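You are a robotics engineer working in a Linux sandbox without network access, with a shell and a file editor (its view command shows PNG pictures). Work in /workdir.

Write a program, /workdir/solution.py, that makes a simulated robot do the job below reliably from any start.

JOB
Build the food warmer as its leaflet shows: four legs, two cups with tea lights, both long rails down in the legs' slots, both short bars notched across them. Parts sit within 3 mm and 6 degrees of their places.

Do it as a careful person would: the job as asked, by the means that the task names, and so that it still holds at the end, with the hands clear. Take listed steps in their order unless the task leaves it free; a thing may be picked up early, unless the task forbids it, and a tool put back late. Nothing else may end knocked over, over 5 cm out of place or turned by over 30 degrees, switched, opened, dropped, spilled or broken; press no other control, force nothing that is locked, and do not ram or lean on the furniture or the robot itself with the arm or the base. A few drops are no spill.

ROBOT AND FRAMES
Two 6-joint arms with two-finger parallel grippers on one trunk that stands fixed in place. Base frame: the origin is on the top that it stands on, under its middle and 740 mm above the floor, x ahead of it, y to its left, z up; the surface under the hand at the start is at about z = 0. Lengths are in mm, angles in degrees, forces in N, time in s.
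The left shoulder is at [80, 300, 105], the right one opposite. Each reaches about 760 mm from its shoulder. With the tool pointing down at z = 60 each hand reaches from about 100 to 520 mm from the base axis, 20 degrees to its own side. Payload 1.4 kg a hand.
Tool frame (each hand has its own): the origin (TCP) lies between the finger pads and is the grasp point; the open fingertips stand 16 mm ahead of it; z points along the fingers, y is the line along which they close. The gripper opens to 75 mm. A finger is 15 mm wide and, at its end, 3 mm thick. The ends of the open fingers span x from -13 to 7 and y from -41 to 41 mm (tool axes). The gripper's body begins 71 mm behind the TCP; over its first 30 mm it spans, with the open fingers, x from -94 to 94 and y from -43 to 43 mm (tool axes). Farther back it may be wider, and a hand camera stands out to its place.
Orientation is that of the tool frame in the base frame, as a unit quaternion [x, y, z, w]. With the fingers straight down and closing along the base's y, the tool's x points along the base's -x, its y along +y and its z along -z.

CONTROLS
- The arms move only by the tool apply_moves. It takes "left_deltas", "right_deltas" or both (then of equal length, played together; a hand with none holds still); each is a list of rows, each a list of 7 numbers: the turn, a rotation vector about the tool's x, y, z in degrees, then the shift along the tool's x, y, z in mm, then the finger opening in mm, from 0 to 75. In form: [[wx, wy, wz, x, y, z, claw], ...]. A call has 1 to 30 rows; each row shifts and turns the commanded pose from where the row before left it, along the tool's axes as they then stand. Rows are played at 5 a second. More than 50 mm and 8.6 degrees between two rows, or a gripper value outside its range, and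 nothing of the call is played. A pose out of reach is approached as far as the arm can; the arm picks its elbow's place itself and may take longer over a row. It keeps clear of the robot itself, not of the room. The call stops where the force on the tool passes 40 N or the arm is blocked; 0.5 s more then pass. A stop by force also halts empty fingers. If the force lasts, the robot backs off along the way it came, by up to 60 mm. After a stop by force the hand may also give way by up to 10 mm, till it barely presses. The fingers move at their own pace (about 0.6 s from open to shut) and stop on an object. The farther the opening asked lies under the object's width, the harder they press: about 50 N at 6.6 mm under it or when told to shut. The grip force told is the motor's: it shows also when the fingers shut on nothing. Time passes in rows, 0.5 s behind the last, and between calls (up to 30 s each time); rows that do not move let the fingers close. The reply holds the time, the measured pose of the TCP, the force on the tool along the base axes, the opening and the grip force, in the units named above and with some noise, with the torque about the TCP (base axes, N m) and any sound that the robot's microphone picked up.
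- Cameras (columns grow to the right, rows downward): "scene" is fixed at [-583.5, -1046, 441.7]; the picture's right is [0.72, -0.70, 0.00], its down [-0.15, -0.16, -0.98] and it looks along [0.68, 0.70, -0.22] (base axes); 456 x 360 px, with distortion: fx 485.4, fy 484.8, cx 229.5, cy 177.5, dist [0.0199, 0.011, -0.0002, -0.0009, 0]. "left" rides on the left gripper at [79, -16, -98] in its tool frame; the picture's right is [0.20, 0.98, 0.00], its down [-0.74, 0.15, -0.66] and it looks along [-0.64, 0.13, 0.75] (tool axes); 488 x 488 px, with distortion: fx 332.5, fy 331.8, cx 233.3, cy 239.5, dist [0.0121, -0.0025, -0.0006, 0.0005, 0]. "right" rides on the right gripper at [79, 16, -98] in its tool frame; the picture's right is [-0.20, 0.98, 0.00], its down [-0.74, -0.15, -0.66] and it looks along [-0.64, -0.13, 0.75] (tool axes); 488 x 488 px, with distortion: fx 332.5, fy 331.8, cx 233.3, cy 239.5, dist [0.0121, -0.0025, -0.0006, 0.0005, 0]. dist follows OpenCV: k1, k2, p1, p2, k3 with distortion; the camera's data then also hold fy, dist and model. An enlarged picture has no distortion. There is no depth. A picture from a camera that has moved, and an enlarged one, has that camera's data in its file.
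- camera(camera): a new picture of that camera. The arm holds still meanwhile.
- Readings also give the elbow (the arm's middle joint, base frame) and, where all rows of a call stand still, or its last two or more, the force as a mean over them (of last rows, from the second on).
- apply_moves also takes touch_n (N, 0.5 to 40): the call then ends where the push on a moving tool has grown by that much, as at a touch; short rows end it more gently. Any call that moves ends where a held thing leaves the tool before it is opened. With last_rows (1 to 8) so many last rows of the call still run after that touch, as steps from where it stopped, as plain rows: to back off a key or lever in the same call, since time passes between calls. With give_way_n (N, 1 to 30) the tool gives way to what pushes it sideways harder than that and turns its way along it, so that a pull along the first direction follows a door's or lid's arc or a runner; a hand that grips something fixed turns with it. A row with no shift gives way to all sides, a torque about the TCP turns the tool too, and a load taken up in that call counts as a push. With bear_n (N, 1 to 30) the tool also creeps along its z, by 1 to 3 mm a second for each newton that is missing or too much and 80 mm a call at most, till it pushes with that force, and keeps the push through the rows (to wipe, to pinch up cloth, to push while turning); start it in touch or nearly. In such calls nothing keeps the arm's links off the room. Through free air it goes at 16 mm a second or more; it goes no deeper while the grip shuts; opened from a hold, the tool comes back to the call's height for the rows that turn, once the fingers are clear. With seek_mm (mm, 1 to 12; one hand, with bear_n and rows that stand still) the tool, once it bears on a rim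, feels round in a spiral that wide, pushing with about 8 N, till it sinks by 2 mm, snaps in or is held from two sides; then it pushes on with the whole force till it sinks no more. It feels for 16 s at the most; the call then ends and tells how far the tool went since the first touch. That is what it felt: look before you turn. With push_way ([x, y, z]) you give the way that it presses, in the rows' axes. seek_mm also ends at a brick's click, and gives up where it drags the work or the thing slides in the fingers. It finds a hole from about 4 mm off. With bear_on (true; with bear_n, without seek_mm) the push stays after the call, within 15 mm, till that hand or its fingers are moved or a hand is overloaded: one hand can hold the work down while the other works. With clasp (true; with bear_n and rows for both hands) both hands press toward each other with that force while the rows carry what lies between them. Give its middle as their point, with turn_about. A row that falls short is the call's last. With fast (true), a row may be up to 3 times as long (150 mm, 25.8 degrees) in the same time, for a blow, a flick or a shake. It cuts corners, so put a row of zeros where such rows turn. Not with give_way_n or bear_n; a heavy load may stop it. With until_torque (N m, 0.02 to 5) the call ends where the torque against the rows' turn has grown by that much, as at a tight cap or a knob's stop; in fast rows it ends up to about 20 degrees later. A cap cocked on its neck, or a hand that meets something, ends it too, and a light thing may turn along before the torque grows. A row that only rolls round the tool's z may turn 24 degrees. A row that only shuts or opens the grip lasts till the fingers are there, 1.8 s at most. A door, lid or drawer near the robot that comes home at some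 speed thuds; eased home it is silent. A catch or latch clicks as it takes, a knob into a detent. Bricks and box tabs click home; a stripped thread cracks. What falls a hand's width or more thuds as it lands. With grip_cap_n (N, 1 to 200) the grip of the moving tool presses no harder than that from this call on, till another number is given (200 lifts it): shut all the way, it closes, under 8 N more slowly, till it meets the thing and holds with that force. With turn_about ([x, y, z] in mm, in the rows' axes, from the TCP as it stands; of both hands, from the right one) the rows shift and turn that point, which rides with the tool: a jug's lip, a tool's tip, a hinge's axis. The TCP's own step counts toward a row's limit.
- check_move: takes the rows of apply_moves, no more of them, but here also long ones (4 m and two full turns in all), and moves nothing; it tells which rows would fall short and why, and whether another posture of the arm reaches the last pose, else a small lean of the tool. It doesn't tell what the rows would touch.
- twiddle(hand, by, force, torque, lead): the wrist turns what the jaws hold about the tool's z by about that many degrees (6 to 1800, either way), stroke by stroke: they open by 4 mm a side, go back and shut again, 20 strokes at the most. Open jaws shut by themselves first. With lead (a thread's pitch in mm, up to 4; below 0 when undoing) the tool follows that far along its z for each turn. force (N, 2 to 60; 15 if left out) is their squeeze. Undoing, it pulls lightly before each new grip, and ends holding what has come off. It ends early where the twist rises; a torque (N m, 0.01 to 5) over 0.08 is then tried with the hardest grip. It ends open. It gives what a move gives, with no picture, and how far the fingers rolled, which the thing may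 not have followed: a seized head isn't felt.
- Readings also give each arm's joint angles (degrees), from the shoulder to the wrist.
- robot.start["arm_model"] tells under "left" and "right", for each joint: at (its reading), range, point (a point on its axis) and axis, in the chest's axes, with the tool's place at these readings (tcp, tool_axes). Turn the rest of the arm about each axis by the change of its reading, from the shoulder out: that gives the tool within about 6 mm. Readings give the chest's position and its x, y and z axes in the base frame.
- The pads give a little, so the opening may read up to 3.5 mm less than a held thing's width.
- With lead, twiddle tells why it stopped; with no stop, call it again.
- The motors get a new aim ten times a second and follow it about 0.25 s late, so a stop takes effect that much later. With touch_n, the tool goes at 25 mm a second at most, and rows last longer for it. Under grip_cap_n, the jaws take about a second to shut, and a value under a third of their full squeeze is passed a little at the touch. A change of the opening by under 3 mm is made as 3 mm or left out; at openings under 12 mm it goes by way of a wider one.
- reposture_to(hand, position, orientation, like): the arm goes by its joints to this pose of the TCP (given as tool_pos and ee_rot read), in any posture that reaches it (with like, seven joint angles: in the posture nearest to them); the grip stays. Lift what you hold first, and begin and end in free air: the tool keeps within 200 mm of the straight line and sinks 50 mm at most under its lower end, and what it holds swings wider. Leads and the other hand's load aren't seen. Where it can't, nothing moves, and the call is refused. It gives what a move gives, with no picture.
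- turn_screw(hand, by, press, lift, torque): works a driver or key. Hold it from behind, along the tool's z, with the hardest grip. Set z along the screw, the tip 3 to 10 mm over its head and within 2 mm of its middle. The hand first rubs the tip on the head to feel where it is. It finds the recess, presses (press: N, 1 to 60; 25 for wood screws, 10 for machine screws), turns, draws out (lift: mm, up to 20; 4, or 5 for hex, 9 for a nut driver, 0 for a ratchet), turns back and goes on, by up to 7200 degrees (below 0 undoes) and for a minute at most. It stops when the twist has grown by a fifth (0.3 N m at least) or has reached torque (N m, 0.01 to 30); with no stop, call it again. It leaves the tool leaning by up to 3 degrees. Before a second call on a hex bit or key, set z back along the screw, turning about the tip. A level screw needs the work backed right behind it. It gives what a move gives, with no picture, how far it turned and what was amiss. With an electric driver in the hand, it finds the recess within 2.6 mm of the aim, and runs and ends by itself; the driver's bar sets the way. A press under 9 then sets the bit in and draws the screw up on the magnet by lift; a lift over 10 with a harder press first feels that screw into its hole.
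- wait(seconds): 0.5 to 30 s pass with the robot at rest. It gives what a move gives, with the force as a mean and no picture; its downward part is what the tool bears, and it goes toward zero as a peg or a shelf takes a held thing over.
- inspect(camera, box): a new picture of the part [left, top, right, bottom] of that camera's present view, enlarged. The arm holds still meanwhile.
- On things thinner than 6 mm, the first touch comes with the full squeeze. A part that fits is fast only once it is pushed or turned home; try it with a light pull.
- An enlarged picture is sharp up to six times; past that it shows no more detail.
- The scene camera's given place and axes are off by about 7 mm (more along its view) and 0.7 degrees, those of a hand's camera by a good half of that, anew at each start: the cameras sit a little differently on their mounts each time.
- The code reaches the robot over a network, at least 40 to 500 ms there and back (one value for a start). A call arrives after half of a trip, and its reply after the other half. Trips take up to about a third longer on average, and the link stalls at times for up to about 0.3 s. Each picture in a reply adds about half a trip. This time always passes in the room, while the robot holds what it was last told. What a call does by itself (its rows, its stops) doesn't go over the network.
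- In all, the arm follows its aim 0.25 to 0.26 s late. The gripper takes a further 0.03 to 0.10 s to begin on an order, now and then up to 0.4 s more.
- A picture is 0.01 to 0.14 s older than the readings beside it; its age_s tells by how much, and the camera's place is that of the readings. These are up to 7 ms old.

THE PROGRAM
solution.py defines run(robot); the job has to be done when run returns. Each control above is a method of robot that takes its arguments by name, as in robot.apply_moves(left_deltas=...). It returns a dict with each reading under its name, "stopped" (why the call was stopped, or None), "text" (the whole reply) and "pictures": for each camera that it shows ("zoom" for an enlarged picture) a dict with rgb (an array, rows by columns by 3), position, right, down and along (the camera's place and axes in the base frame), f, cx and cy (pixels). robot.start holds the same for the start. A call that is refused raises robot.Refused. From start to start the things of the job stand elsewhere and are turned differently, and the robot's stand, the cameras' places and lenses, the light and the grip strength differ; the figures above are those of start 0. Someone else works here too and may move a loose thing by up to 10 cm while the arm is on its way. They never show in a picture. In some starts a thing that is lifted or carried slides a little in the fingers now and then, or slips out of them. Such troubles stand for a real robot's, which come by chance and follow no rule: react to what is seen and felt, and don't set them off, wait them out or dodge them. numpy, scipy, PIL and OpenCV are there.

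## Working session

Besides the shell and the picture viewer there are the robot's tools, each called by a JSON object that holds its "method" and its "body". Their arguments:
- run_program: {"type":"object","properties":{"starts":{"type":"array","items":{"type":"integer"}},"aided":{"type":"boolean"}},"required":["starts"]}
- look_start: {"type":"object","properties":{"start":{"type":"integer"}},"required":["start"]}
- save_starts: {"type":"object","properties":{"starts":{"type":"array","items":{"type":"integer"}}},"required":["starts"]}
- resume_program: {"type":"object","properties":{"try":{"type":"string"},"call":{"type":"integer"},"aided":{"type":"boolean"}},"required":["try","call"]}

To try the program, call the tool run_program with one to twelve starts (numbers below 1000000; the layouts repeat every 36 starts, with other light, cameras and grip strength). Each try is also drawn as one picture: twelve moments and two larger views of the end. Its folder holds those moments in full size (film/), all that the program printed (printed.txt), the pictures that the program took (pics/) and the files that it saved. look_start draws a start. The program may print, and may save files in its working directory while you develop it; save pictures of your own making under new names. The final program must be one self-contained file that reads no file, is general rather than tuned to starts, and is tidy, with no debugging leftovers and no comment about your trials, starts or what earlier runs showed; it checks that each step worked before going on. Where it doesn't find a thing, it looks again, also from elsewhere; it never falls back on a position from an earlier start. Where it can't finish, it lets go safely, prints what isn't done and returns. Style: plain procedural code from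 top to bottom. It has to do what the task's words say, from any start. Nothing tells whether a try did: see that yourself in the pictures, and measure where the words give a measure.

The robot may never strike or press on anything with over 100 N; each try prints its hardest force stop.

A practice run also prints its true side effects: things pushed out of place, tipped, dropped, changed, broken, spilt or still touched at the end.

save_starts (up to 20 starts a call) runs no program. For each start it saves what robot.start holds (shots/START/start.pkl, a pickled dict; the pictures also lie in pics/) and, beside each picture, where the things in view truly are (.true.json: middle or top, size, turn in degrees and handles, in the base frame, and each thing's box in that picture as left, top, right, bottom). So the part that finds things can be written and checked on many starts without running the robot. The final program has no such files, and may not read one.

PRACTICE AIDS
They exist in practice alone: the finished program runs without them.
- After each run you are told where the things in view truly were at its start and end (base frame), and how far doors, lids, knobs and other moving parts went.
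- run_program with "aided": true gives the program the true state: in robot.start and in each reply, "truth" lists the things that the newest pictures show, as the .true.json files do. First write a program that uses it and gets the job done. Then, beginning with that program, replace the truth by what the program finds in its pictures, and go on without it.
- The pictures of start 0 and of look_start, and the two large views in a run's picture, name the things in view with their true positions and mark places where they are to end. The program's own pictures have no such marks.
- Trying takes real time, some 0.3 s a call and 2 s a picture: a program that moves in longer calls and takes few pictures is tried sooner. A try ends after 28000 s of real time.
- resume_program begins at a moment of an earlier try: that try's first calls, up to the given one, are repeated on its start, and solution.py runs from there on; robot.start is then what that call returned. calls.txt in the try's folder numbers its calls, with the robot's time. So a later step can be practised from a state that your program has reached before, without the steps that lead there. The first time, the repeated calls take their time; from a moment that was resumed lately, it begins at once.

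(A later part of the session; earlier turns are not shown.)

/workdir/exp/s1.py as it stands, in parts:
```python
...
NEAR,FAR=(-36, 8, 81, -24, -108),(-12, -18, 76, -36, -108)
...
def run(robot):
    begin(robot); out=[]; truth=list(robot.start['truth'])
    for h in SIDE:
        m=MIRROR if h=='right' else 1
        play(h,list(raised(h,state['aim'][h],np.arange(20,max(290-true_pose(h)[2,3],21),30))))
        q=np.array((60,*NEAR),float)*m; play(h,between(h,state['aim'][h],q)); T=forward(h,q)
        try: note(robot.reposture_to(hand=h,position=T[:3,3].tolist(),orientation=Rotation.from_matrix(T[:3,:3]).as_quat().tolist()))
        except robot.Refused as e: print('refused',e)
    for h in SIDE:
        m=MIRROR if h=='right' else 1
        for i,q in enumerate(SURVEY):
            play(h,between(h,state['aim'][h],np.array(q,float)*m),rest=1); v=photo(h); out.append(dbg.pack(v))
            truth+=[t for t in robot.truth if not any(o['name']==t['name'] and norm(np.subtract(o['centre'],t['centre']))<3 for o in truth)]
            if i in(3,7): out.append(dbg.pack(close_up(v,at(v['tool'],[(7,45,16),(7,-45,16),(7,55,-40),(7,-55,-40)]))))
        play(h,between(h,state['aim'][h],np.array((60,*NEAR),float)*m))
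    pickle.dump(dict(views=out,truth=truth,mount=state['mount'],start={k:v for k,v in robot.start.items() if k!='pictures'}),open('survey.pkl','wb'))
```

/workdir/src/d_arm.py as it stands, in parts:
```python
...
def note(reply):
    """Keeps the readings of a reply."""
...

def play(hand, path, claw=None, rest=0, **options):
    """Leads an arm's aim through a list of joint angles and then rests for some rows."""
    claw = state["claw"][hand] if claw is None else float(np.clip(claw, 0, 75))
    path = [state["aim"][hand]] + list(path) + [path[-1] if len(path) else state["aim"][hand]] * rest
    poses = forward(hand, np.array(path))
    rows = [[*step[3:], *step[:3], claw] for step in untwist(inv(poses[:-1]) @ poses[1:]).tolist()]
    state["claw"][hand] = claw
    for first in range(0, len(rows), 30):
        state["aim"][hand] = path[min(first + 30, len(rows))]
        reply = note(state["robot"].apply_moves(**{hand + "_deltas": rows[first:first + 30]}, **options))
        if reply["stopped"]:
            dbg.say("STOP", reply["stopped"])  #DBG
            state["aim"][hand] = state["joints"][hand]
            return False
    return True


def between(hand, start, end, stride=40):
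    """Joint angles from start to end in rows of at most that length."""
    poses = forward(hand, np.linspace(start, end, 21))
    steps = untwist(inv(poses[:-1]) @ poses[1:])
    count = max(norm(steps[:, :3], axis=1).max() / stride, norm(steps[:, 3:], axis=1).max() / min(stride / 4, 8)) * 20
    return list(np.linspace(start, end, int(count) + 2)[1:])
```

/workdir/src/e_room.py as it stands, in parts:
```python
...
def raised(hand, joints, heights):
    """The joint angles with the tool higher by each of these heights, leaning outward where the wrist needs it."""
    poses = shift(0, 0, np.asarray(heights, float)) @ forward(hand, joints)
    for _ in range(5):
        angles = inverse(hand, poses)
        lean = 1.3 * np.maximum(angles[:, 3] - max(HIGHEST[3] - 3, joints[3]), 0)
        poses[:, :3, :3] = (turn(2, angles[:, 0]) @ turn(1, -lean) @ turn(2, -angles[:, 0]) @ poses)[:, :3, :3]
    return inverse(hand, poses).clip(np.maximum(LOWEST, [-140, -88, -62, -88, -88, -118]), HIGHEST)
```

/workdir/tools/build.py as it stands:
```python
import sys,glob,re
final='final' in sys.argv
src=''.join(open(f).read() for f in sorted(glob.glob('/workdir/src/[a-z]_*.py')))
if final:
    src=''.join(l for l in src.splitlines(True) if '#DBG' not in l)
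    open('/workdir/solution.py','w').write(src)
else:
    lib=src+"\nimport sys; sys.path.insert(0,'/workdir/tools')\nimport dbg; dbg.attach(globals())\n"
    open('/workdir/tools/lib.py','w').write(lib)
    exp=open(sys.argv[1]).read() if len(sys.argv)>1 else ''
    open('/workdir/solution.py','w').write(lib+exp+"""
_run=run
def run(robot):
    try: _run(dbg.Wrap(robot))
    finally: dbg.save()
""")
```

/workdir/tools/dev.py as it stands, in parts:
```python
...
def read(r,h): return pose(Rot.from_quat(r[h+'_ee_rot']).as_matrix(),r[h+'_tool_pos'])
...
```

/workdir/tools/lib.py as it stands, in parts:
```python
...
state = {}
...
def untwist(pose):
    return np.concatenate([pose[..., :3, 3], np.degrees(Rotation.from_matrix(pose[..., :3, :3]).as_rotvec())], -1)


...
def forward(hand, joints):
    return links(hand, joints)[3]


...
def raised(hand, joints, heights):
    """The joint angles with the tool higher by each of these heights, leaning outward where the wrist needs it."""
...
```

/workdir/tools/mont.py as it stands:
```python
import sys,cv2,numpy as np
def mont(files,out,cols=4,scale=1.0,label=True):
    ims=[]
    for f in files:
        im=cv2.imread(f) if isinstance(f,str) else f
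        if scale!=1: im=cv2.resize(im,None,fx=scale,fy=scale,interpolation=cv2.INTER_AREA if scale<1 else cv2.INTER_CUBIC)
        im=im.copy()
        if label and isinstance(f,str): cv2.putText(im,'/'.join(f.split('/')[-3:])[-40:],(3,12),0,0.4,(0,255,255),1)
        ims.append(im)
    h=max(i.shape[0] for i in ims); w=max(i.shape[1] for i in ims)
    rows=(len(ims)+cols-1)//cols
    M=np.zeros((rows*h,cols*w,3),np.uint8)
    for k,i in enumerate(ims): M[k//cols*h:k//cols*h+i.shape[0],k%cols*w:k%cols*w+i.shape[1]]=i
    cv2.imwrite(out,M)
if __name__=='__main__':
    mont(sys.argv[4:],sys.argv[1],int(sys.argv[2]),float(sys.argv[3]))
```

```bash
cd /workdir && python - <<'E'
import re
p='src/d_arm.py'; s=open(p).read()
i=s.index('def play(hand, path')
s=s[:i]+'''def between(hand, start, end, stride):
    """Joint angles from start to end, in rows of at most that length."""
    poses = forward(hand, np.linspace(start, end, 11))
    steps = untwist(inv(poses[:-1]) @ poses[1:])
    count = max(norm(steps[:, :3], axis=1).max() / stride, norm(steps[:, 3:], axis=1).max() / min(stride / 4, 8)) * 10
    return list(np.linspace(start, end, int(count) + 2)[1:])


def play(hand, path, claw=None, rest=0, stride=40, **options):
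    """Leads an arm's aim through a list of joint angles and then rests for some rows."""
    claw = state["claw"][hand] if claw is None else float(np.clip(claw, 0, 75))
    aims = [state["aim"][hand]]
    for joints in path:
        aims += between(hand, aims[-1], joints, stride)
    aims += aims[-1:] * rest
    poses = forward(hand, np.array(aims))
    rows = [[*step[3:], *step[:3], claw] for step in untwist(inv(poses[:-1]) @ poses[1:]).tolist()]
    state["claw"][hand] = claw
    for first in range(0, len(rows), 30):
        state["aim"][hand] = aims[min(first + 30, len(rows))]
        reply = note(state["robot"].apply_moves(**{hand + "_deltas": rows[first:first + 30]}, **options))
        if reply["stopped"]:
            dbg.say("STOP", reply["stopped"])  #DBG
            state["aim"][hand] = state["joints"][hand]
            return False
    return True
'''
open(p,'w').write(s)
p='exp/s1.py'; s=open(p).read()
s=s.replace("between(h,state['aim'][h],q)","[q]").replace("between(h,state['aim'][h],np.array(q,float)*m)","[np.array(q,float)*m]").replace("between(h,state['aim'][h],np.array((60,*NEAR),float)*m)","[np.array((60,*NEAR),float)*m]")
open(p,'w').write(s)
E
python tools/build.py exp/s1.py; cd tools; python - <<'E'
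from surv import *
q=state['aim']['right']
Q=raised('right',q,np.arange(0,200,20)); print(Q.round(1)); print(forward('right',Q)[:,:3,3].round())
E
```

```text
[[  0.5  25.5 -16.   81.    1.    1. ]
 [  0.5  24.9 -20.   84.4   1.    1. ]
 [  0.5  18.8 -16.8  80.6   1.    1. ]
 [  0.5  12.3 -13.   75.9   1.    1. ]
 [  0.5   4.8  -7.7  69.4   1.    1. ]
 [  0.5  -5.4   1.6  58.3   1.    1. ]
 [  0.5 -15.8  12.1  45.2   1.    1. ]
 [  0.5 -16.1   8.7  47.    1.    1. ]
 [  0.5 -16.    5.   48.8   1.    1. ]
 [  0.5 -15.6   0.9  50.7   1.    1. ]]
[[ 399. -293.  122.]
 [ 399. -293.  142.]
 [ 399. -293.  162.]
 [ 399. -293.  182.]
 [ 399. -293.  202.]
 [ 399. -293.  222.]
 [ 399. -293.  242.]
 [ 399. -293.  262.]
 [ 399. -293.  282.]
 [ 399. -293.  302.]]
```

{"method": "run_program", "body": {"starts": [22], "aided": true}}

```text
start 22: the program ran to its end; ended at 73 s after 56 calls; force stops 0; side effects: none; picture: runs/017_start22/film.png
truly, at the start (base frame, mm): cast iron warmer base middle [349.0, 382.0, 18.0], turned 172.0 degrees; slotted brass leg middle [246.0, 644.0, 52.0], turned -76.0 degrees; slotted brass leg middle [308.0, 659.0, 52.0], turned 14.0 degrees; slotted brass leg middle [262.0, 582.0, 52.0], turned 14.0 degrees; slotted brass leg middle [324.0, 597.0, 52.0], turned -76.0 degrees; long steel rail middle [341.0, 147.0, 20.0], turned -110.0 degrees; short copper bar middle [75.0, 122.0, 12.0], turned 138.0 degrees; red candle cup middle [172.0, 313.0, 10.0], turned 23.0 degrees; tea light middle [83.0, 561.0, 12.0], turned -152.0 degrees; long steel rail middle [379.0, 133.0, 20.0], turned -110.0 degrees; short copper bar middle [304.0, 160.0, 20.0], turned -110.0 degrees; red candle cup middle [97.0, 705.0, 10.0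], turned -101.0 degrees; tea light middle [110.0, 444.0, 12.0], turned 7.0 degrees; square post middle [385.0, -295.0, 103.0], turned -90.0 degrees; round plunger rod middle [385.0, -245.0, 72.0], turned -90.0 degrees; square post middle [385.0, -195.0, 104.0], turned -90.0 degrees
truly, at the end (base frame, mm): cast iron warmer base middle [349.0, 382.0, 18.0], turned 172.0 degrees; slotted brass leg middle [246.0, 644.0, 52.0], turned -76.0 degrees; slotted brass leg middle [308.0, 659.0, 52.0], turned 14.0 degrees; slotted brass leg middle [262.0, 582.0, 52.0], turned 14.0 degrees; slotted brass leg middle [324.0, 597.0, 52.0], turned -76.0 degrees; long steel rail middle [341.0, 147.0, 20.0], turned -110.0 degrees; short copper bar middle [75.0, 122.0, 12.0], turned 138.0 degrees; red candle cup middle [172.0, 313.0, 10.0], turned 23.0 degrees; tea light middle [83.0, 561.0, 12.0], turned -152.0 degrees; long steel rail middle [379.0, 133.0, 20.0], turned -110.0 degrees; short copper bar middle [304.0, 160.0, 20.0], turned -110.0 degrees; red candle cup middle [97.0, 705.0, 10.0], turned -101.0 degrees; tea light middle [110.0, 444.0, 12.0], turned 7.0 degrees; square post middle [385.0, -295.0, 104.0], turned -90.0 degrees; stuffer base middle [312.0, -470.0, 37.0], turned -90.0 degrees; lock pin middle [182.0, -450.0, 8.0], turned -90.0 degrees
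```

```bash
cd /workdir && sed -i 's/lean = 1.3 \* np.maximum/lean = 0.45 * np.maximum/' src/e_room.py && python tools/build.py exp/s1.py && (cd tools; python - <<'E'
from surv import *
q=state['aim']['right']
Q=raised('right',q,np.arange(0,200,20)); print(Q.round(1)); print(forward('right',Q)[:,:3,3].round())
E
) ; cat runs/017_start22/printed.txt; python tools/mont.py pics/m.png 6 0.62 $(ls runs/017_start22/pics/*.png | grep -v 000_ | grep -v zoom)
```

```text
[[  0.5  25.5 -16.   81.    1.    1. ]
 [  0.5  25.4 -20.6  85.    1.    1. ]
 [  0.5  22.4 -21.4  85.1   1.    1. ]
 [  0.5  19.5 -22.5  85.1   1.    1. ]
 [  0.5  17.  -23.9  85.1   1.    1. ]
 [  0.5  14.7 -25.6  85.1   1.    1. ]
 [  0.5  12.7 -27.5  85.1   1.    1. ]
 [  0.5  11.  -29.8  85.1   1.    1. ]
 [  0.5   9.5 -32.3  85.    1.    1. ]
 [  0.5   8.2 -34.9  84.8   1.    1. ]]
[[ 399. -293.  122.]
 [ 399. -293.  142.]
 [ 399. -293.  162.]
 [ 399. -293.  182.]
 [ 399. -293.  202.]
 [ 399. -293.  222.]
 [ 399. -293.  242.]
 [ 399. -293.  262.]
 [ 399. -293.  282.]
 [ 399. -293.  302.]]
```

View /workdir/pics/m.png

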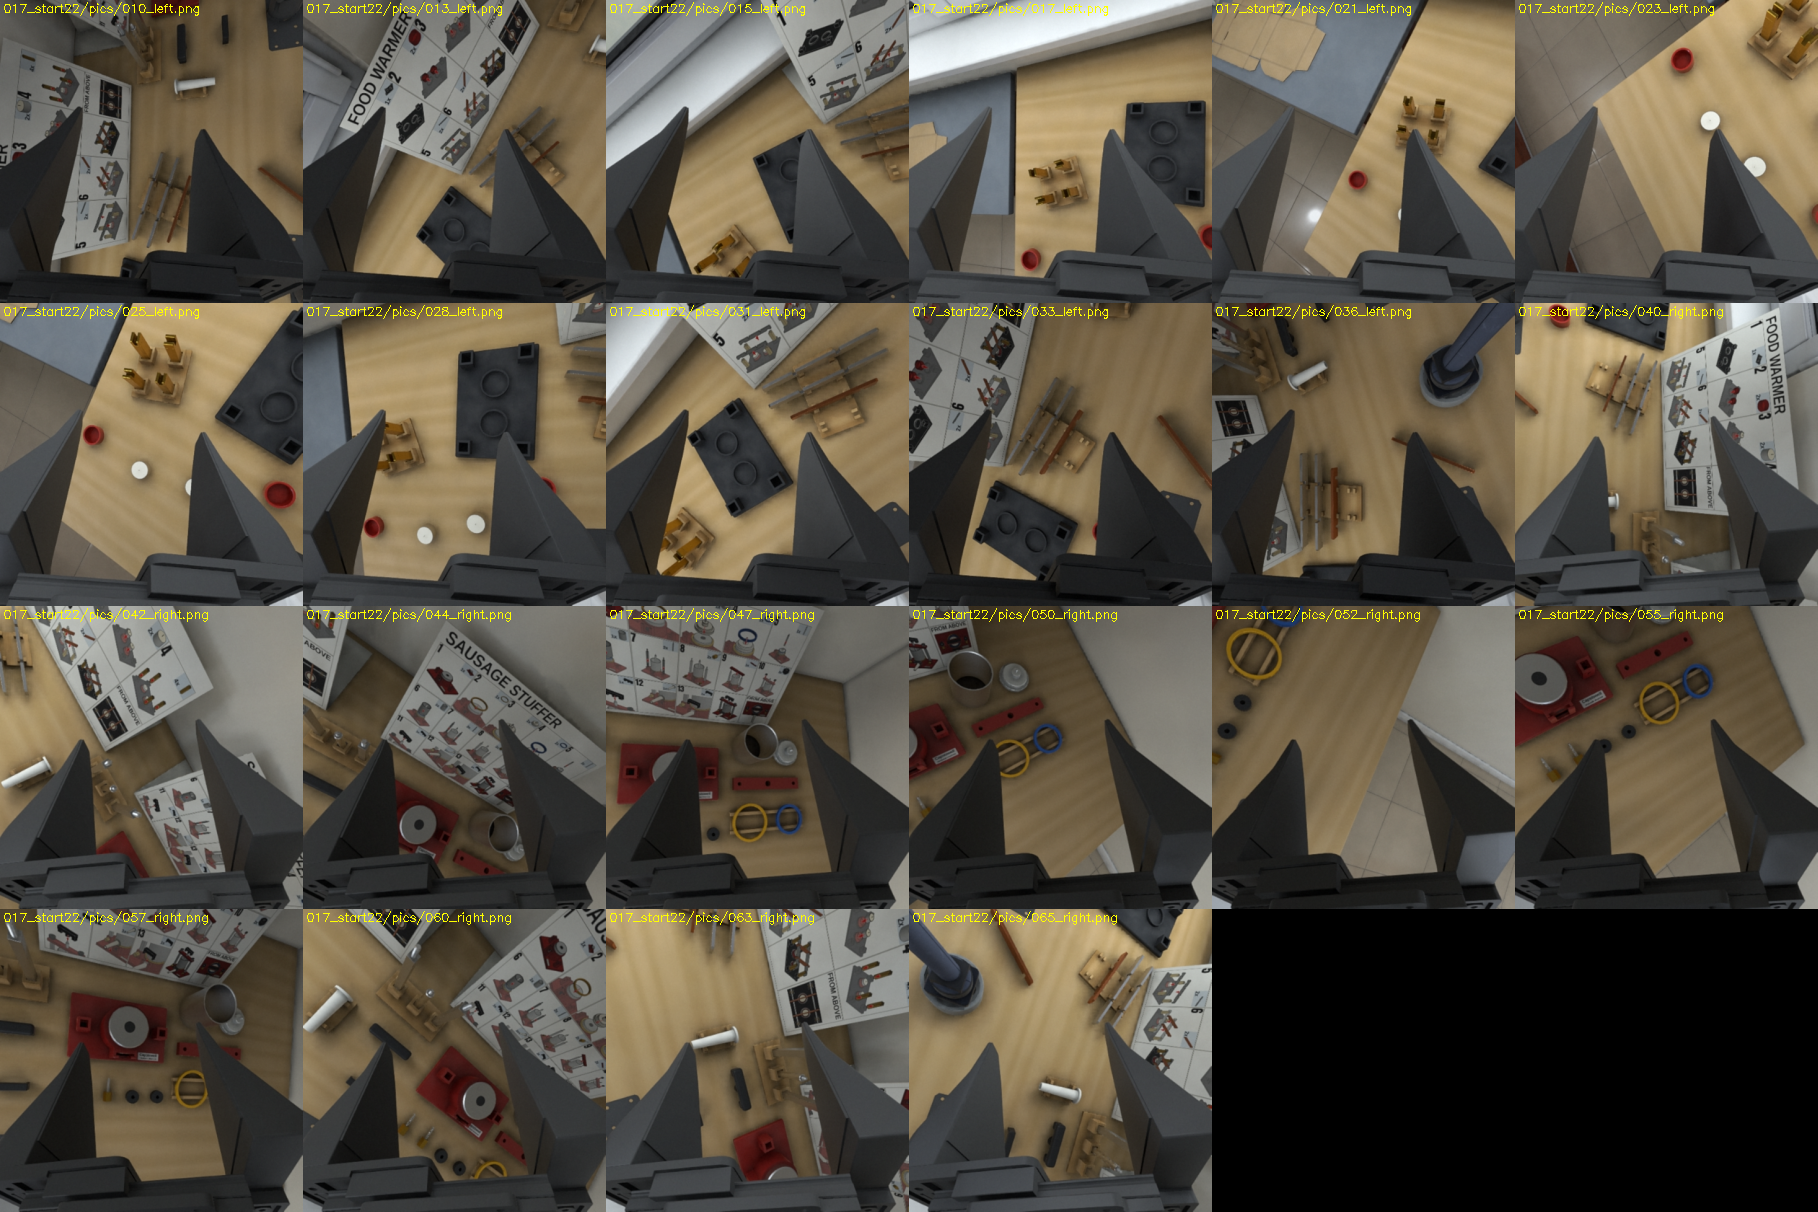

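{"method": "run_program", "body": {"starts": [72,73,76,78,85,86,91,93,98,103,104,107], "aided": true}}

```text
start 72: the program ran to its end; ended at 73 s after 56 calls; force stops 0; side effects: none; picture: runs/018_start72/film.png
truly, at the start (base frame, mm): cast iron warmer base middle [347.0, 20.0, 18.0], turned -80.0 degrees; slotted brass leg middle [424.0, 292.0, 52.0], turned -104.0 degrees; slotted brass leg middle [486.0, 277.0, 52.0], turned -14.0 degrees; slotted brass leg middle [409.0, 230.0, 52.0], turned -14.0 degrees; slotted brass leg middle [471.0, 215.0, 52.0], turned -104.0 degrees; long steel rail middle [233.0, -299.0, 12.0], turned -96.0 degrees; short copper bar middle [139.0, -109.0, 12.0], turned -102.0 degrees; red candle cup middle [305.0, 284.0, 10.0], turned 53.0 degrees; tea light middle [156.0, 156.0, 12.0], turned 61.0 degrees; long steel rail middle [520.0, 27.0, 12.0], turned -79.0 degrees; short copper bar middle [350.0, -273.0, 20.0], turned -91.0 degrees; red candle cup middle [207.0, -82.0, 10.0], turned 89.0 degrees; tea light middle [317.0, 365.0, 12.0], turned 96.0 degrees; bar rack middle [370.0, -273.0, 9.0], turned -91.0 degrees; leg rack middle [447.0, 254.0, 14.0], turned -104.0 degrees; warmer leaflet middle [583.0, -315.0, 133.0], turned -90.0 degrees
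truly, at the end (base frame, mm): cast iron warmer base middle [347.0, 20.0, 18.0], turned -80.0 degrees; slotted brass leg middle [424.0, 292.0, 52.0], turned -104.0 degrees; slotted brass leg middle [486.0, 277.0, 52.0], turned -14.0 degrees; slotted brass leg middle [409.0, 230.0, 52.0], turned -14.0 degrees; slotted brass leg middle [471.0, 215.0, 52.0], turned -104.0 degrees; long steel rail middle [233.0, -299.0, 12.0], turned -96.0 degrees; short copper bar middle [139.0, -109.0, 12.0], turned -102.0 degrees; red candle cup middle [305.0, 284.0, 10.0], turned 53.0 degrees; tea light middle [156.0, 156.0, 12.0], turned 61.0 degrees; long steel rail middle [520.0, 27.0, 12.0], turned -79.0 degrees; short copper bar middle [350.0, -273.0, 20.0], turned -91.0 degrees; red candle cup middle [207.0, -82.0, 10.0], turned 89.0 degrees; tea light middle [317.0, 365.0, 12.0], turned 96.0 degrees; white nozzle middle [311.0, -486.0, 28.0], turned -90.0 degrees; square post middle [435.0, -545.0, 104.0], turned -90.0 degrees; nozzle cradle middle [321.0, -485.0, 14.0], turned -90.0 degrees

start 73: the program ran to its end; ended at 66 s after 56 calls; force stops 0; side effects: none; picture: runs/018_start73/film.png
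truly, at the start (base frame, mm): cast iron warmer base middle [420.0, 4.0, 18.0], turned 178.0 degrees; slotted brass leg middle [489.0, 219.0, 52.0], turned -104.0 degrees; slotted brass leg middle [551.0, 203.0, 52.0], turned -14.0 degrees; slotted brass leg middle [474.0, 157.0, 52.0], turned -14.0 degrees; slotted brass leg middle [536.0, 141.0, 52.0], turned -104.0 degrees; long steel rail middle [175.0, -209.0, 12.0], turned 89.0 degrees; short copper bar middle [328.0, -196.0, 20.0], turned -89.0 degrees; red candle cup middle [350.0, 148.0, 10.0], turned 147.0 degrees; tea light middle [411.0, 343.0, 12.0], turned -10.0 degrees; long steel rail middle [377.0, -286.0, 17.0], turned -96.0 degrees; short copper bar middle [229.0, -60.0, 12.0], turned 103.0 degrees; red candle cup middle [150.0, -49.0, 10.0], turned -70.0 degrees; tea light middle [310.0, 270.0, 12.0], turned 6.0 degrees; bar rack middle [388.0, -195.0, 9.0], turned -89.0 degrees; warmer leaflet middle [583.0, -315.0, 133.0], turned -90.0 degrees; leg rack middle [513.0, 180.0, 14.0], turned -104.0 degrees
truly, at the end (base frame, mm): cast iron warmer base middle [420.0, 4.0, 18.0], turned 178.0 degrees; slotted brass leg middle [489.0, 219.0, 52.0], turned -104.0 degrees; slotted brass leg middle [551.0, 203.0, 52.0], turned -14.0 degrees; slotted brass leg middle [474.0, 157.0, 52.0], turned -14.0 degrees; slotted brass leg middle [536.0, 141.0, 52.0], turned -104.0 degrees; long steel rail middle [175.0, -209.0, 12.0], turned 89.0 degrees; short copper bar middle [328.0, -196.0, 20.0], turned -89.0 degrees; red candle cup middle [350.0, 148.0, 10.0], turned 147.0 degrees; tea light middle [411.0, 343.0, 12.0], turned -10.0 degrees; long steel rail middle [377.0, -286.0, 17.0], turned -96.0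 degrees; short copper bar middle [229.0, -60.0, 12.0], turned 103.0 degrees; red candle cup middle [150.0, -49.0, 10.0], turned -70.0 degrees; tea light middle [310.0, 270.0, 12.0], turned 6.0 degrees; white nozzle middle [311.0, -486.0, 28.0], turned -90.0 degrees; square post middle [435.0, -545.0, 104.0], turned -90.0 degrees; nozzle cradle middle [321.0, -485.0, 14.0], turned -90.0 degrees

start 76: the program ran to its end; ended at 66 s after 56 calls; force stops 0; side effects: none; picture: runs/018_start76/film.png
truly, at the start (base frame, mm): cast iron warmer base middle [250.0, 327.0, 18.0], turned -85.0 degrees; slotted brass leg middle [320.0, 608.0, 52.0], turned -89.0 degrees; slotted brass leg middle [384.0, 609.0, 52.0], turned 1.0 degrees; slotted brass leg middle [321.0, 544.0, 52.0], turned 1.0 degrees; slotted brass leg middle [385.0, 545.0, 52.0], turned -89.0 degrees; long steel rail middle [169.0, 9.0, 12.0], turned -130.0 degrees; short copper bar middle [228.0, 159.0, 12.0], turned 0.0 degrees; red candle cup middle [461.0, 492.0, 10.0], turned -175.0 degrees; tea light middle [29.0, 497.0, 12.0], turned 132.0 degrees; long steel rail middle [407.0, 73.0, 20.0], turned -89.0 degrees; short copper bar middle [527.0, 291.0, 12.0], turned 143.0 degrees; red candle cup middle [540.0, 562.0, 10.0], turned -34.0 degrees; tea light middle [216.0, 528.0, 12.0], turned -47.0 degrees; plunger handle middle [342.0, -305.0, 16.0], turned -90.0 degrees; nozzle clip middle [237.0, -320.0, 14.0], turned -90.0 degrees; square post middle [434.0, -245.0, 104.0], turned -90.0 degrees
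truly, at the end (base frame, mm): cast iron warmer base middle [250.0, 327.0, 18.0], turned -85.0 degrees; slotted brass leg middle [320.0, 608.0, 52.0], turned -89.0 degrees; slotted brass leg middle [384.0, 609.0, 52.0], turned 1.0 degrees; slotted brass leg middle [321.0, 544.0, 52.0], turned 1.0 degrees; slotted brass leg middle [385.0, 545.0, 52.0], turned -89.0 degrees; long steel rail middle [169.0, 9.0, 12.0], turned -130.0 degrees; short copper bar middle [228.0, 159.0, 12.0], turned 0.0 degrees; tea light middle [29.0, 497.0, 12.0], turned 132.0 degrees; long steel rail middle [407.0, 73.0, 20.0], turned -89.0 degrees; short copper bar middle [527.0, 291.0, 12.0], turned 143.0 degrees; square post middle [440.0, -345.0, 104.0], turned -90.0 degrees; nozzle clip middle [237.0, -320.0, 14.0], turned -90.0 degrees; lock pin middle [232.0, -445.0, 8.0], turned -90.0 degrees; square post middle [434.0, -245.0, 104.0], turned -90.0 degrees; plunger handle middle [342.0, -305.0, 16.0], turned -90.0 degrees; round plunger rod middle [435.0, -295.0, 72.0], turned -90.0 degrees

start 78: the program ran to its end; ended at 85 s after 56 calls; force stops 0; side effects: none; picture: runs/018_start78/film.png
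truly, at the start (base frame, mm): cast iron warmer base middle [334.0, 37.0, 18.0], turned -89.0 degrees; slotted brass leg middle [355.0, 289.0, 52.0], turned -62.0 degrees; slotted brass leg middle [413.0, 319.0, 52.0], turned 28.0 degrees; slotted brass leg middle [386.0, 232.0, 52.0], turned 28.0 degrees; slotted brass leg middle [442.0, 263.0, 52.0], turned -62.0 degrees; long steel rail middle [382.0, -205.0, 20.0], turned -103.0 degrees; short copper bar middle [304.0, -187.0, 20.0], turned -103.0 degrees; red candle cup middle [193.0, 316.0, 10.0], turned -114.0 degrees; tea light middle [200.0, -12.0, 12.0], turned 153.0 degrees; long steel rail middle [452.0, -230.0, 3.0], turned 79.0 degrees; short copper bar middle [185.0, -161.0, 12.0], turned 96.0 degrees; tea light middle [524.0, 92.0, 12.0], turned -172.0 degrees; leg rack middle [399.0, 276.0, 14.0], turned -62.0 degrees; bar rack middle [362.0, -200.0, 9.0], turned -103.0 degrees; warmer leaflet middle [584.0, -315.0, 133.0], turned -90.0 degrees; white nozzle middle [311.0, -486.0, 28.0], turned -90.0 degrees
truly, at the end (base frame, mm): cast iron warmer base middle [334.0, 37.0, 18.0], turned -89.0 degrees; slotted brass leg middle [355.0, 289.0, 52.0], turned -62.0 degrees; slotted brass leg middle [413.0, 319.0, 52.0], turned 28.0 degrees; slotted brass leg middle [386.0, 232.0, 52.0], turned 28.0 degrees; slotted brass leg middle [442.0, 263.0, 52.0], turned -62.0 degrees; long steel rail middle [382.0, -205.0, 20.0], turned -103.0 degrees; short copper bar middle [304.0, -187.0, 20.0], turned -103.0 degrees; red candle cup middle [193.0, 316.0, 10.0], turned -114.0 degrees; tea light middle [200.0, -12.0, 12.0], turned 153.0 degrees; long steel rail middle [452.0, -230.0, 3.0], turned 79.0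 degrees; short copper bar middle [185.0, -161.0, 12.0], turned 96.0 degrees; red candle cup middle [191.0, 199.0, 10.0], turned 116.0 degrees; tea light middle [524.0, 92.0, 12.0], turned -172.0 degrees; white nozzle middle [311.0, -486.0, 28.0], turned -90.0 degrees; square post middle [435.0, -545.0, 104.0], turned -90.0 degrees; nozzle cradle middle [321.0, -485.0, 14.0], turned -90.0 degrees

start 85: the program ran to its end; ended at 66 s after 56 calls; force stops 0; side effects: none; picture: runs/018_start85/film.png
truly, at the start (base frame, mm): cast iron warmer base middle [299.0, -49.0, 18.0], turned -110.0 degrees; slotted brass leg middle [338.0, 244.0, 52.0], turned -64.0 degrees; slotted brass leg middle [396.0, 271.0, 52.0], turned 26.0 degrees; slotted brass leg middle [366.0, 186.0, 52.0], turned 26.0 degrees; slotted brass leg middle [423.0, 214.0, 52.0], turned -64.0 degrees; long steel rail middle [163.0, -132.0, 12.0], turned -92.0 degrees; short copper bar middle [226.0, -315.0, 20.0], turned -84.0 degrees; red candle cup middle [169.0, 212.0, 10.0], turned 105.0 degrees; tea light middle [72.0, 148.0, 12.0], turned 25.0 degrees; long steel rail middle [399.0, -353.0, 12.0], turned -91.0 degrees; short copper bar middle [266.0, -311.0, 20.0], turned -84.0 degrees; red candle cup middle [64.0, -143.0, 10.0], turned -99.0 degrees; tea light middle [502.0, 124.0, 12.0], turned 84.0 degrees; leg rack middle [381.0, 229.0, 14.0], turned -64.0 degrees; warmer leaflet middle [533.0, -365.0, 133.0], turned -90.0 degrees; bar rack middle [286.0, -309.0, 9.0], turned -84.0 degrees
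truly, at the end (base frame, mm): cast iron warmer base middle [299.0, -49.0, 18.0], turned -110.0 degrees; slotted brass leg middle [338.0, 244.0, 52.0], turned -64.0 degrees; slotted brass leg middle [396.0, 271.0, 52.0], turned 26.0 degrees; slotted brass leg middle [366.0, 186.0, 52.0], turned 26.0 degrees; slotted brass leg middle [423.0, 214.0, 52.0], turned -64.0 degrees; long steel rail middle [163.0, -132.0, 12.0], turned -92.0 degrees; short copper bar middle [226.0, -315.0, 20.0], turned -84.0 degrees; red candle cup middle [169.0, 212.0, 10.0], turned 105.0 degrees; tea light middle [72.0, 148.0, 12.0], turned 25.0 degrees; long steel rail middle [399.0, -353.0, 12.0], turned -91.0 degrees; short copper bar middle [266.0, -311.0, 20.0], turned -84.0 degrees; red candle cup middle [64.0, -143.0, 10.0], turned -99.0 degrees; tea light middle [502.0, 124.0, 12.0], turned 84.0 degrees; white nozzle middle [261.0, -536.0, 28.0], turned -90.0 degrees; square post middle [385.0, -595.0, 104.0], turned -90.0 degrees; bar rack middle [286.0, -309.0, 9.0], turned -84.0 degrees
truly, parts that move: brown pizza box lid flap turns from 90 (shut) to 0 (open) degrees: 0 at the start, 0 to 0 on the way, 0 at the end

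start 86: the program ran to its end; ended at 71 s after 56 calls; force stops 0; side effects: none; picture: runs/018_start86/film.png
truly, at the start (base frame, mm): cast iron warmer base middle [308.0, 11.0, 18.0], turned -90.0 degrees; slotted brass leg middle [373.0, 245.0, 52.0], turned -97.0 degrees; slotted brass leg middle [436.0, 237.0, 52.0], turned -7.0 degrees; slotted brass leg middle [365.0, 181.0, 52.0], turned -7.0 degrees; slotted brass leg middle [429.0, 174.0, 52.0], turned -97.0 degrees; long steel rail middle [365.0, -266.0, 20.0], turned -94.0 degrees; short copper bar middle [162.0, -195.0, 12.0], turned 106.0 degrees; red candle cup middle [168.0, 193.0, 10.0], turned -108.0 degrees; tea light middle [248.0, 223.0, 12.0], turned 179.0 degrees; long steel rail middle [449.0, -245.0, 7.0], turned -104.0 degrees; short copper bar middle [325.0, -263.0, 20.0], turned -94.0 degrees; red candle cup middle [503.0, 60.0, 10.0], turned 173.0 degrees; tea light middle [150.0, 67.0, 12.0], turned 46.0 degrees; bar rack middle [345.0, -265.0, 9.0], turned -94.0 degrees; leg rack middle [401.0, 209.0, 14.0], turned -97.0 degrees; warmer leaflet middle [583.0, -315.0, 133.0], turned -90.0 degrees
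truly, at the end (base frame, mm): cast iron warmer base middle [308.0, 11.0, 18.0], turned -90.0 degrees; slotted brass leg middle [373.0, 245.0, 52.0], turned -97.0 degrees; slotted brass leg middle [436.0, 237.0, 52.0], turned -7.0 degrees; slotted brass leg middle [365.0, 181.0, 52.0], turned -7.0 degrees; slotted brass leg middle [429.0, 174.0, 52.0], turned -97.0 degrees; long steel rail middle [365.0, -266.0, 20.0], turned -94.0 degrees; short copper bar middle [162.0, -195.0, 12.0], turned 106.0 degrees; red candle cup middle [168.0, 193.0, 10.0], turned -108.0 degrees; tea light middle [248.0, 223.0, 12.0], turned 179.0 degrees; long steel rail middle [449.0, -245.0, 7.0], turned -104.0 degrees; short copper bar middle [325.0, -263.0, 20.0], turned -94.0 degrees; red candle cup middle [503.0, 60.0, 10.0], turned 173.0 degrees; tea light middle [150.0, 67.0, 12.0], turned 46.0 degrees; white nozzle middle [311.0, -486.0, 28.0], turned -90.0 degrees; square post middle [435.0, -545.0, 104.0], turned -90.0 degrees; nozzle cradle middle [321.0, -485.0, 14.0], turned -90.0 degrees

start 91: the program ran to its end; ended at 66 s after 56 calls; force stops 0; side effects: none; picture: runs/018_start91/film.png
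truly, at the start (base frame, mm): cast iron warmer base middle [377.0, 51.0, 18.0], turned 2.0 degrees; slotted brass leg middle [363.0, 301.0, 52.0], turned -83.0 degrees; slotted brass leg middle [427.0, 309.0, 52.0], turned 7.0 degrees; slotted brass leg middle [371.0, 238.0, 52.0], turned 7.0 degrees; slotted brass leg middle [434.0, 245.0, 52.0], turned -83.0 degrees; long steel rail middle [401.0, -265.0, 20.0], turned -80.0 degrees; short copper bar middle [210.0, 8.0, 12.0], turned -91.0 degrees; red candle cup middle [159.0, 297.0, 10.0], turned 35.0 degrees; tea light middle [152.0, 137.0, 12.0], turned -13.0 degrees; long steel rail middle [436.0, -236.0, 20.0], turned -79.0 degrees; short copper bar middle [361.0, -272.0, 20.0], turned -80.0 degrees; red candle cup middle [293.0, 358.0, 10.0], turned -86.0 degrees; tea light middle [253.0, 271.0, 12.0], turned -170.0 degrees; leg rack middle [399.0, 273.0, 14.0], turned -83.0 degrees; bar rack middle [381.0, -268.0, 9.0], turned -80.0 degrees; warmer leaflet middle [583.0, -315.0, 133.0], turned -90.0 degrees
truly, at the end (base frame, mm): cast iron warmer base middle [377.0, 51.0, 18.0], turned 2.0 degrees; slotted brass leg middle [363.0, 301.0, 52.0], turned -83.0 degrees; slotted brass leg middle [427.0, 309.0, 52.0], turned 7.0 degrees; slotted brass leg middle [371.0, 238.0, 52.0], turned 7.0 degrees; slotted brass leg middle [434.0, 245.0, 52.0], turned -83.0 degrees; long steel rail middle [401.0, -265.0, 20.0], turned -80.0 degrees; short copper bar middle [210.0, 8.0, 12.0], turned -91.0 degrees; red candle cup middle [159.0, 297.0, 10.0], turned 35.0 degrees; tea light middle [152.0, 137.0, 12.0], turned -13.0 degrees; long steel rail middle [436.0, -236.0, 20.0], turned -79.0 degrees; short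 copper bar middle [361.0, -272.0, 20.0], turned -80.0 degrees; red candle cup middle [293.0, 358.0, 10.0], turned -86.0 degrees; tea light middle [253.0, 271.0, 12.0], turned -170.0 degrees; white nozzle middle [311.0, -486.0, 28.0], turned -90.0 degrees; square post middle [435.0, -545.0, 104.0], turned -90.0 degrees; nozzle cradle middle [321.0, -485.0, 14.0], turned -90.0 degrees

start 93: the program ran to its end; ended at 66 s after 56 calls; force stops 0; side effects: none; picture: runs/018_start93/film.png
truly, at the start (base frame, mm): cast iron warmer base middle [286.0, 132.0, 18.0], turned -159.0 degrees; slotted brass leg middle [491.0, 231.0, 52.0], turned -62.0 degrees; slotted brass leg middle [548.0, 260.0, 52.0], turned 28.0 degrees; slotted brass leg middle [520.0, 174.0, 52.0], turned 28.0 degrees; slotted brass leg middle [577.0, 204.0, 52.0], turned -62.0 degrees; long steel rail middle [452.0, -39.0, 12.0], turned 89.0 degrees; red candle cup middle [415.0, 417.0, 10.0], turned -110.0 degrees; tea light middle [373.0, 346.0, 12.0], turned 158.0 degrees; long steel rail middle [414.0, -216.0, 17.0], turned -84.0 degrees; short copper bar middle [325.0, -133.0, 20.0], turned -83.0 degrees; red candle cup middle [169.0, 437.0, 10.0], turned -21.0 degrees; tea light middle [224.0, 300.0, 12.0], turned 167.0 degrees; white nozzle middle [311.0, -386.0, 28.0], turned -90.0 degrees; square post middle [435.0, -445.0, 104.0], turned -90.0 degrees; nozzle cradle middle [321.0, -385.0, 14.0], turned -90.0 degrees; leg rack middle [534.0, 217.0, 14.0], turned -62.0 degrees
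truly, at the end (base frame, mm): cast iron warmer base middle [286.0, 132.0, 18.0], turned -159.0 degrees; slotted brass leg middle [491.0, 231.0, 52.0], turned -62.0 degrees; slotted brass leg middle [548.0, 260.0, 52.0], turned 28.0 degrees; slotted brass leg middle [520.0, 174.0, 52.0], turned 28.0 degrees; slotted brass leg middle [577.0, 204.0, 52.0], turned -62.0 degrees; long steel rail middle [452.0, -39.0, 12.0], turned 89.0 degrees; short copper bar middle [169.0, -73.0, 12.0], turned -129.0 degrees; red candle cup middle [415.0, 417.0, 10.0], turned -110.0 degrees; tea light middle [373.0, 346.0, 12.0], turned 158.0 degrees; long steel rail middle [414.0, -216.0, 17.0], turned -84.0 degrees; short copper bar middle [325.0, -133.0, 20.0], turned -83.0 degrees; red candle cup middle [169.0, 437.0, 10.0], turned -21.0 degrees; tea light middle [224.0, 300.0, 12.0], turned 167.0 degrees; square post middle [435.0, -445.0, 104.0], turned -90.0 degrees; white nozzle middle [311.0, -386.0, 28.0], turned -90.0 degrees; nozzle clip middle [237.0, -520.0, 14.0], turned -90.0 degrees

start 98: the program ran to its end; ended at 68 s after 56 calls; force stops 0; side effects: none; picture: runs/018_start98/film.png
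truly, at the start (base frame, mm): cast iron warmer base middle [519.0, 130.0, 18.0], turned 9.0 degrees; slotted brass leg middle [378.0, 390.0, 52.0], turned -72.0 degrees; slotted brass leg middle [439.0, 409.0, 52.0], turned 18.0 degrees; slotted brass leg middle [398.0, 329.0, 52.0], turned 17.0 degrees; slotted brass leg middle [458.0, 349.0, 52.0], turned -72.0 degrees; long steel rail middle [354.0, 120.0, 12.0], turned 102.0 degrees; short copper bar middle [141.0, -209.0, 12.0], turned -91.0 degrees; red candle cup middle [283.0, 352.0, 10.0], turned -20.0 degrees; tea light middle [245.0, 159.0, 12.0], turned 93.0 degrees; long steel rail middle [460.0, -153.0, 12.0], turned -92.0 degrees; short copper bar middle [188.0, 32.0, 12.0], turned -13.0 degrees; red candle cup middle [168.0, 382.0, 10.0], turned -145.0 degrees; tea light middle [205.0, 240.0, 12.0], turned 172.0 degrees; leg rack middle [418.0, 369.0, 14.0], turned -72.0 degrees; white nozzle middle [311.0, -386.0, 28.0], turned -90.0 degrees; square post middle [435.0, -445.0, 104.0], turned -90.0 degrees
truly, at the end (base frame, mm): cast iron warmer base middle [519.0, 130.0, 18.0], turned 9.0 degrees; slotted brass leg middle [378.0, 390.0, 52.0], turned -72.0 degrees; slotted brass leg middle [439.0, 409.0, 52.0], turned 18.0 degrees; slotted brass leg middle [398.0, 329.0, 52.0], turned 17.0 degrees; slotted brass leg middle [458.0, 349.0, 52.0], turned -72.0 degrees; long steel rail middle [354.0, 120.0, 12.0], turned 102.0 degrees; short copper bar middle [141.0, -209.0, 12.0], turned -91.0 degrees; red candle cup middle [283.0, 352.0, 10.0], turned -20.0 degrees; tea light middle [245.0, 159.0, 12.0], turned 93.0 degrees; long steel rail middle [460.0, -153.0, 12.0], turned -92.0 degrees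; short copper bar middle [188.0, 32.0, 12.0], turned -13.0 degrees; red candle cup middle [168.0, 382.0, 10.0], turned -145.0 degrees; tea light middle [205.0, 240.0, 12.0], turned 172.0 degrees; square post middle [435.0, -445.0, 104.0], turned -90.0 degrees; white nozzle middle [311.0, -386.0, 28.0], turned -90.0 degrees; nozzle cradle middle [321.0, -385.0, 14.0], turned -90.0 degrees

start 103: the program ran to its end; ended at 70 s after 56 calls; force stops 0; side effects: none; picture: runs/018_start103/film.png
truly, at the start (base frame, mm): cast iron warmer base middle [295.0, 169.0, 18.0], turned -6.0 degrees; slotted brass leg middle [417.0, 361.0, 52.0], turned -56.0 degrees; slotted brass leg middle [470.0, 397.0, 52.0], turned 34.0 degrees; slotted brass leg middle [452.0, 308.0, 52.0], turned 34.0 degrees; slotted brass leg middle [506.0, 344.0, 52.0], turned -56.0 degrees; long steel rail middle [327.0, -65.0, 20.0], turned -93.0 degrees; short copper bar middle [111.0, 45.0, 12.0], turned 75.0 degrees; red candle cup middle [-10.0, 456.0, 10.0], turned -127.0 degrees; tea light middle [276.0, 349.0, 12.0], turned -115.0 degrees; long steel rail middle [382.0, -186.0, 12.0], turned -109.0 degrees; short copper bar middle [180.0, -60.0, 12.0], turned 93.0 degrees; red candle cup middle [460.0, 226.0, 10.0], turned 179.0 degrees; tea light middle [242.0, 408.0, 12.0], turned 90.0 degrees; square post middle [385.0, -395.0, 104.0], turned -90.0 degrees; round plunger rod middle [385.0, -445.0, 72.0], turned -90.0 degrees; white nozzle middle [261.0, -336.0, 28.0], turned -90.0 degrees
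truly, at the end (base frame, mm): cast iron warmer base middle [295.0, 169.0, 18.0], turned -6.0 degrees; slotted brass leg middle [417.0, 361.0, 52.0], turned -56.0 degrees; slotted brass leg middle [470.0, 397.0, 52.0], turned 34.0 degrees; slotted brass leg middle [452.0, 308.0, 52.0], turned 34.0 degrees; slotted brass leg middle [506.0, 344.0, 52.0], turned -56.0 degrees; long steel rail middle [327.0, -65.0, 20.0], turned -93.0 degrees; short copper bar middle [111.0, 45.0, 12.0], turned 75.0 degrees; red candle cup middle [-10.0, 456.0, 10.0], turned -127.0 degrees; long steel rail middle [382.0, -186.0, 12.0], turned -109.0 degrees; short copper bar middle [180.0, -60.0, 12.0], turned 93.0 degrees; red candle cup middle [460.0, 226.0, 10.0], turned 179.0 degrees; square post middle [385.0, -395.0, 104.0], turned -90.0 degrees; square post middle [385.0, -495.0, 104.0], turned -90.0 degrees; round plunger rod middle [385.0, -445.0, 72.0], turned -90.0 degrees; white nozzle middle [261.0, -336.0, 28.0], turned -90.0 degrees; plunger handle middle [292.0, -455.0, 16.0], turned -90.0 degrees

start 104: the program ran to its end; ended at 72 s after 56 calls; force stops 0; side effects: none; picture: runs/018_start104/film.png
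truly, at the start (base frame, mm): cast iron warmer base middle [319.0, 422.0, 18.0], turned -106.0 degrees; slotted brass leg middle [295.0, 676.0, 52.0], turned -66.0 degrees; slotted brass leg middle [353.0, 702.0, 52.0], turned 24.0 degrees; slotted brass leg middle [321.0, 618.0, 52.0], turned 24.0 degrees; slotted brass leg middle [379.0, 644.0, 52.0], turned -66.0 degrees; long steel rail middle [383.0, 143.0, 20.0], turned -108.0 degrees; short copper bar middle [307.0, 167.0, 20.0], turned -108.0 degrees; red candle cup middle [125.0, 409.0, 10.0], turned 82.0 degrees; tea light middle [34.0, 502.0, 12.0], turned 31.0 degrees; long steel rail middle [141.0, 181.0, 12.0], turned 84.0 degrees; short copper bar middle [345.0, 155.0, 20.0], turned -108.0 degrees; tea light middle [134.0, 694.0, 12.0], turned 73.0 degrees; square post middle [435.0, -245.0, 104.0], turned -90.0 degrees; plunger handle middle [342.0, -205.0, 16.0], turned -90.0 degrees; nozzle clip middle [237.0, -220.0, 14.0], turned -90.0 degrees; lock pin middle [232.0, -345.0, 8.0], turned -90.0 degrees
truly, at the end (base frame, mm): cast iron warmer base middle [319.0, 422.0, 18.0], turned -106.0 degrees; slotted brass leg middle [295.0, 676.0, 52.0], turned -66.0 degrees; slotted brass leg middle [353.0, 702.0, 52.0], turned 24.0 degrees; slotted brass leg middle [321.0, 618.0, 52.0], turned 24.0 degrees; slotted brass leg middle [379.0, 644.0, 52.0], turned -66.0 degrees; long steel rail middle [383.0, 143.0, 20.0], turned -108.0 degrees; short copper bar middle [307.0, 167.0, 20.0], turned -108.0 degrees; red candle cup middle [125.0, 409.0, 10.0], turned 82.0 degrees; tea light middle [34.0, 502.0, 12.0], turned 31.0 degrees; long steel rail middle [141.0, 181.0, 12.0], turned 84.0 degrees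; short copper bar middle [345.0, 155.0, 20.0], turned -108.0 degrees; red candle cup middle [501.0, 375.0, 10.0], turned 28.0 degrees; tea light middle [134.0, 694.0, 12.0], turned 73.0 degrees; lock pin middle [232.0, -400.0, 8.0], turned -90.0 degrees; thumb nut middle [217.0, -455.0, 9.0], turned -90.0 degrees; stuffer base middle [362.0, -420.0, 37.0], turned -90.0 degrees

start 107: the program crashed; ended at 0 s after 1 calls; force stops 0; side effects: none; picture: runs/018_start107/film.png
truly, at the start (base frame, mm): cast iron warmer base middle [323.0, 3.0, 18.0], turned 166.0 degrees; slotted brass leg middle [370.0, 248.0, 52.0], turned -67.0 degrees; slotted brass leg middle [429.0, 274.0, 52.0], turned 23.0 degrees; slotted brass leg middle [396.0, 190.0, 52.0], turned 23.0 degrees; slotted brass leg middle [454.0, 215.0, 52.0], turned -67.0 degrees; long steel rail middle [353.0, -247.0, 20.0], turned -95.0 degrees; short copper bar middle [127.0, -183.0, 12.0], turned 88.0 degrees; red candle cup middle [71.0, 128.0, 10.0], turned 6.0 degrees; tea light middle [274.0, 160.0, 12.0], turned 36.0 degrees; long steel rail middle [448.0, -257.0, 12.0], turned -100.0 degrees; short copper bar middle [244.0, -156.0, 12.0], turned -16.0 degrees; red candle cup middle [438.0, 369.0, 10.0], turned -145.0 degrees; tea light middle [174.0, 194.0, 12.0], turned -17.0 degrees; leg rack middle [412.0, 232.0, 14.0], turned -67.0 degrees; bar rack middle [333.0, -245.0, 9.0], turned -95.0 degrees; warmer leaflet middle [583.0, -315.0, 133.0], turned -90.0 degrees
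truly, at the end (base frame, mm): cast iron warmer base middle [323.0, 3.0, 18.0], turned 166.0 degrees; slotted brass leg middle [370.0, 248.0, 52.0], turned -67.0 degrees; slotted brass leg middle [429.0, 274.0, 52.0], turned 23.0 degrees; slotted brass leg middle [396.0, 190.0, 52.0], turned 23.0 degrees; slotted brass leg middle [454.0, 215.0, 52.0], turned -67.0 degrees; long steel rail middle [353.0, -247.0, 20.0], turned -95.0 degrees; short copper bar middle [127.0, -183.0, 12.0], turned 88.0 degrees; red candle cup middle [71.0, 128.0, 10.0], turned 6.0 degrees; tea light middle [274.0, 160.0, 12.0], turned 36.0 degrees; long steel rail middle [448.0, -257.0, 12.0], turned -100.0 degrees; short copper bar middle [244.0, -156.0, 12.0], turned -16.0 degrees; red candle cup middle [438.0, 369.0, 10.0], turned -145.0 degrees; tea light middle [174.0, 194.0, 12.0], turned -17.0 degrees; leg rack middle [412.0, 232.0, 14.0], turned -67.0 degrees; bar rack middle [333.0, -245.0, 9.0], turned -95.0 degrees; warmer leaflet middle [583.0, -315.0, 133.0], turned -90.0 degrees
Traceback (most recent call last):
  File "solution.py", line 682, in run
    try: _run(dbg.Wrap(robot))
         ~~~~^^^^^^^^^^^^^^^^^
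  File "solution.py", line 667, in run
    play(h,list(raised(h,state['aim'][h],np.arange(20,max(290-true_pose(h)[2,3],21),30))))
    ~~~~^^^^^^^^^^^^^^^^^^^^^^^^^^^^^^^^^^^^^^^^^^^^^^^^^^^^^^^^^^^^^^^^^^^^^^^^^^^^^^^^^^
  File "solution.py", line 579, in play
    reply = note(state["robot"].apply_moves(**{hand + "_deltas": rows[first:first + 30]}, **options))
                 ~~~~~~~~~~~~~~~~~~~~~~~~~~^^^^^^^^^^^^^^^^^^^^^^^^^^^^^^^^^^^^^^^^^^^^^^^^^^^^^^^^^
  File "/workdir/tools/dbg.py", line 38, in call
    CALLS[0]+=1; r=f(**kw)
                   ~^^^^^^
Refused: 75.1 is not a number from 0 to 75
```

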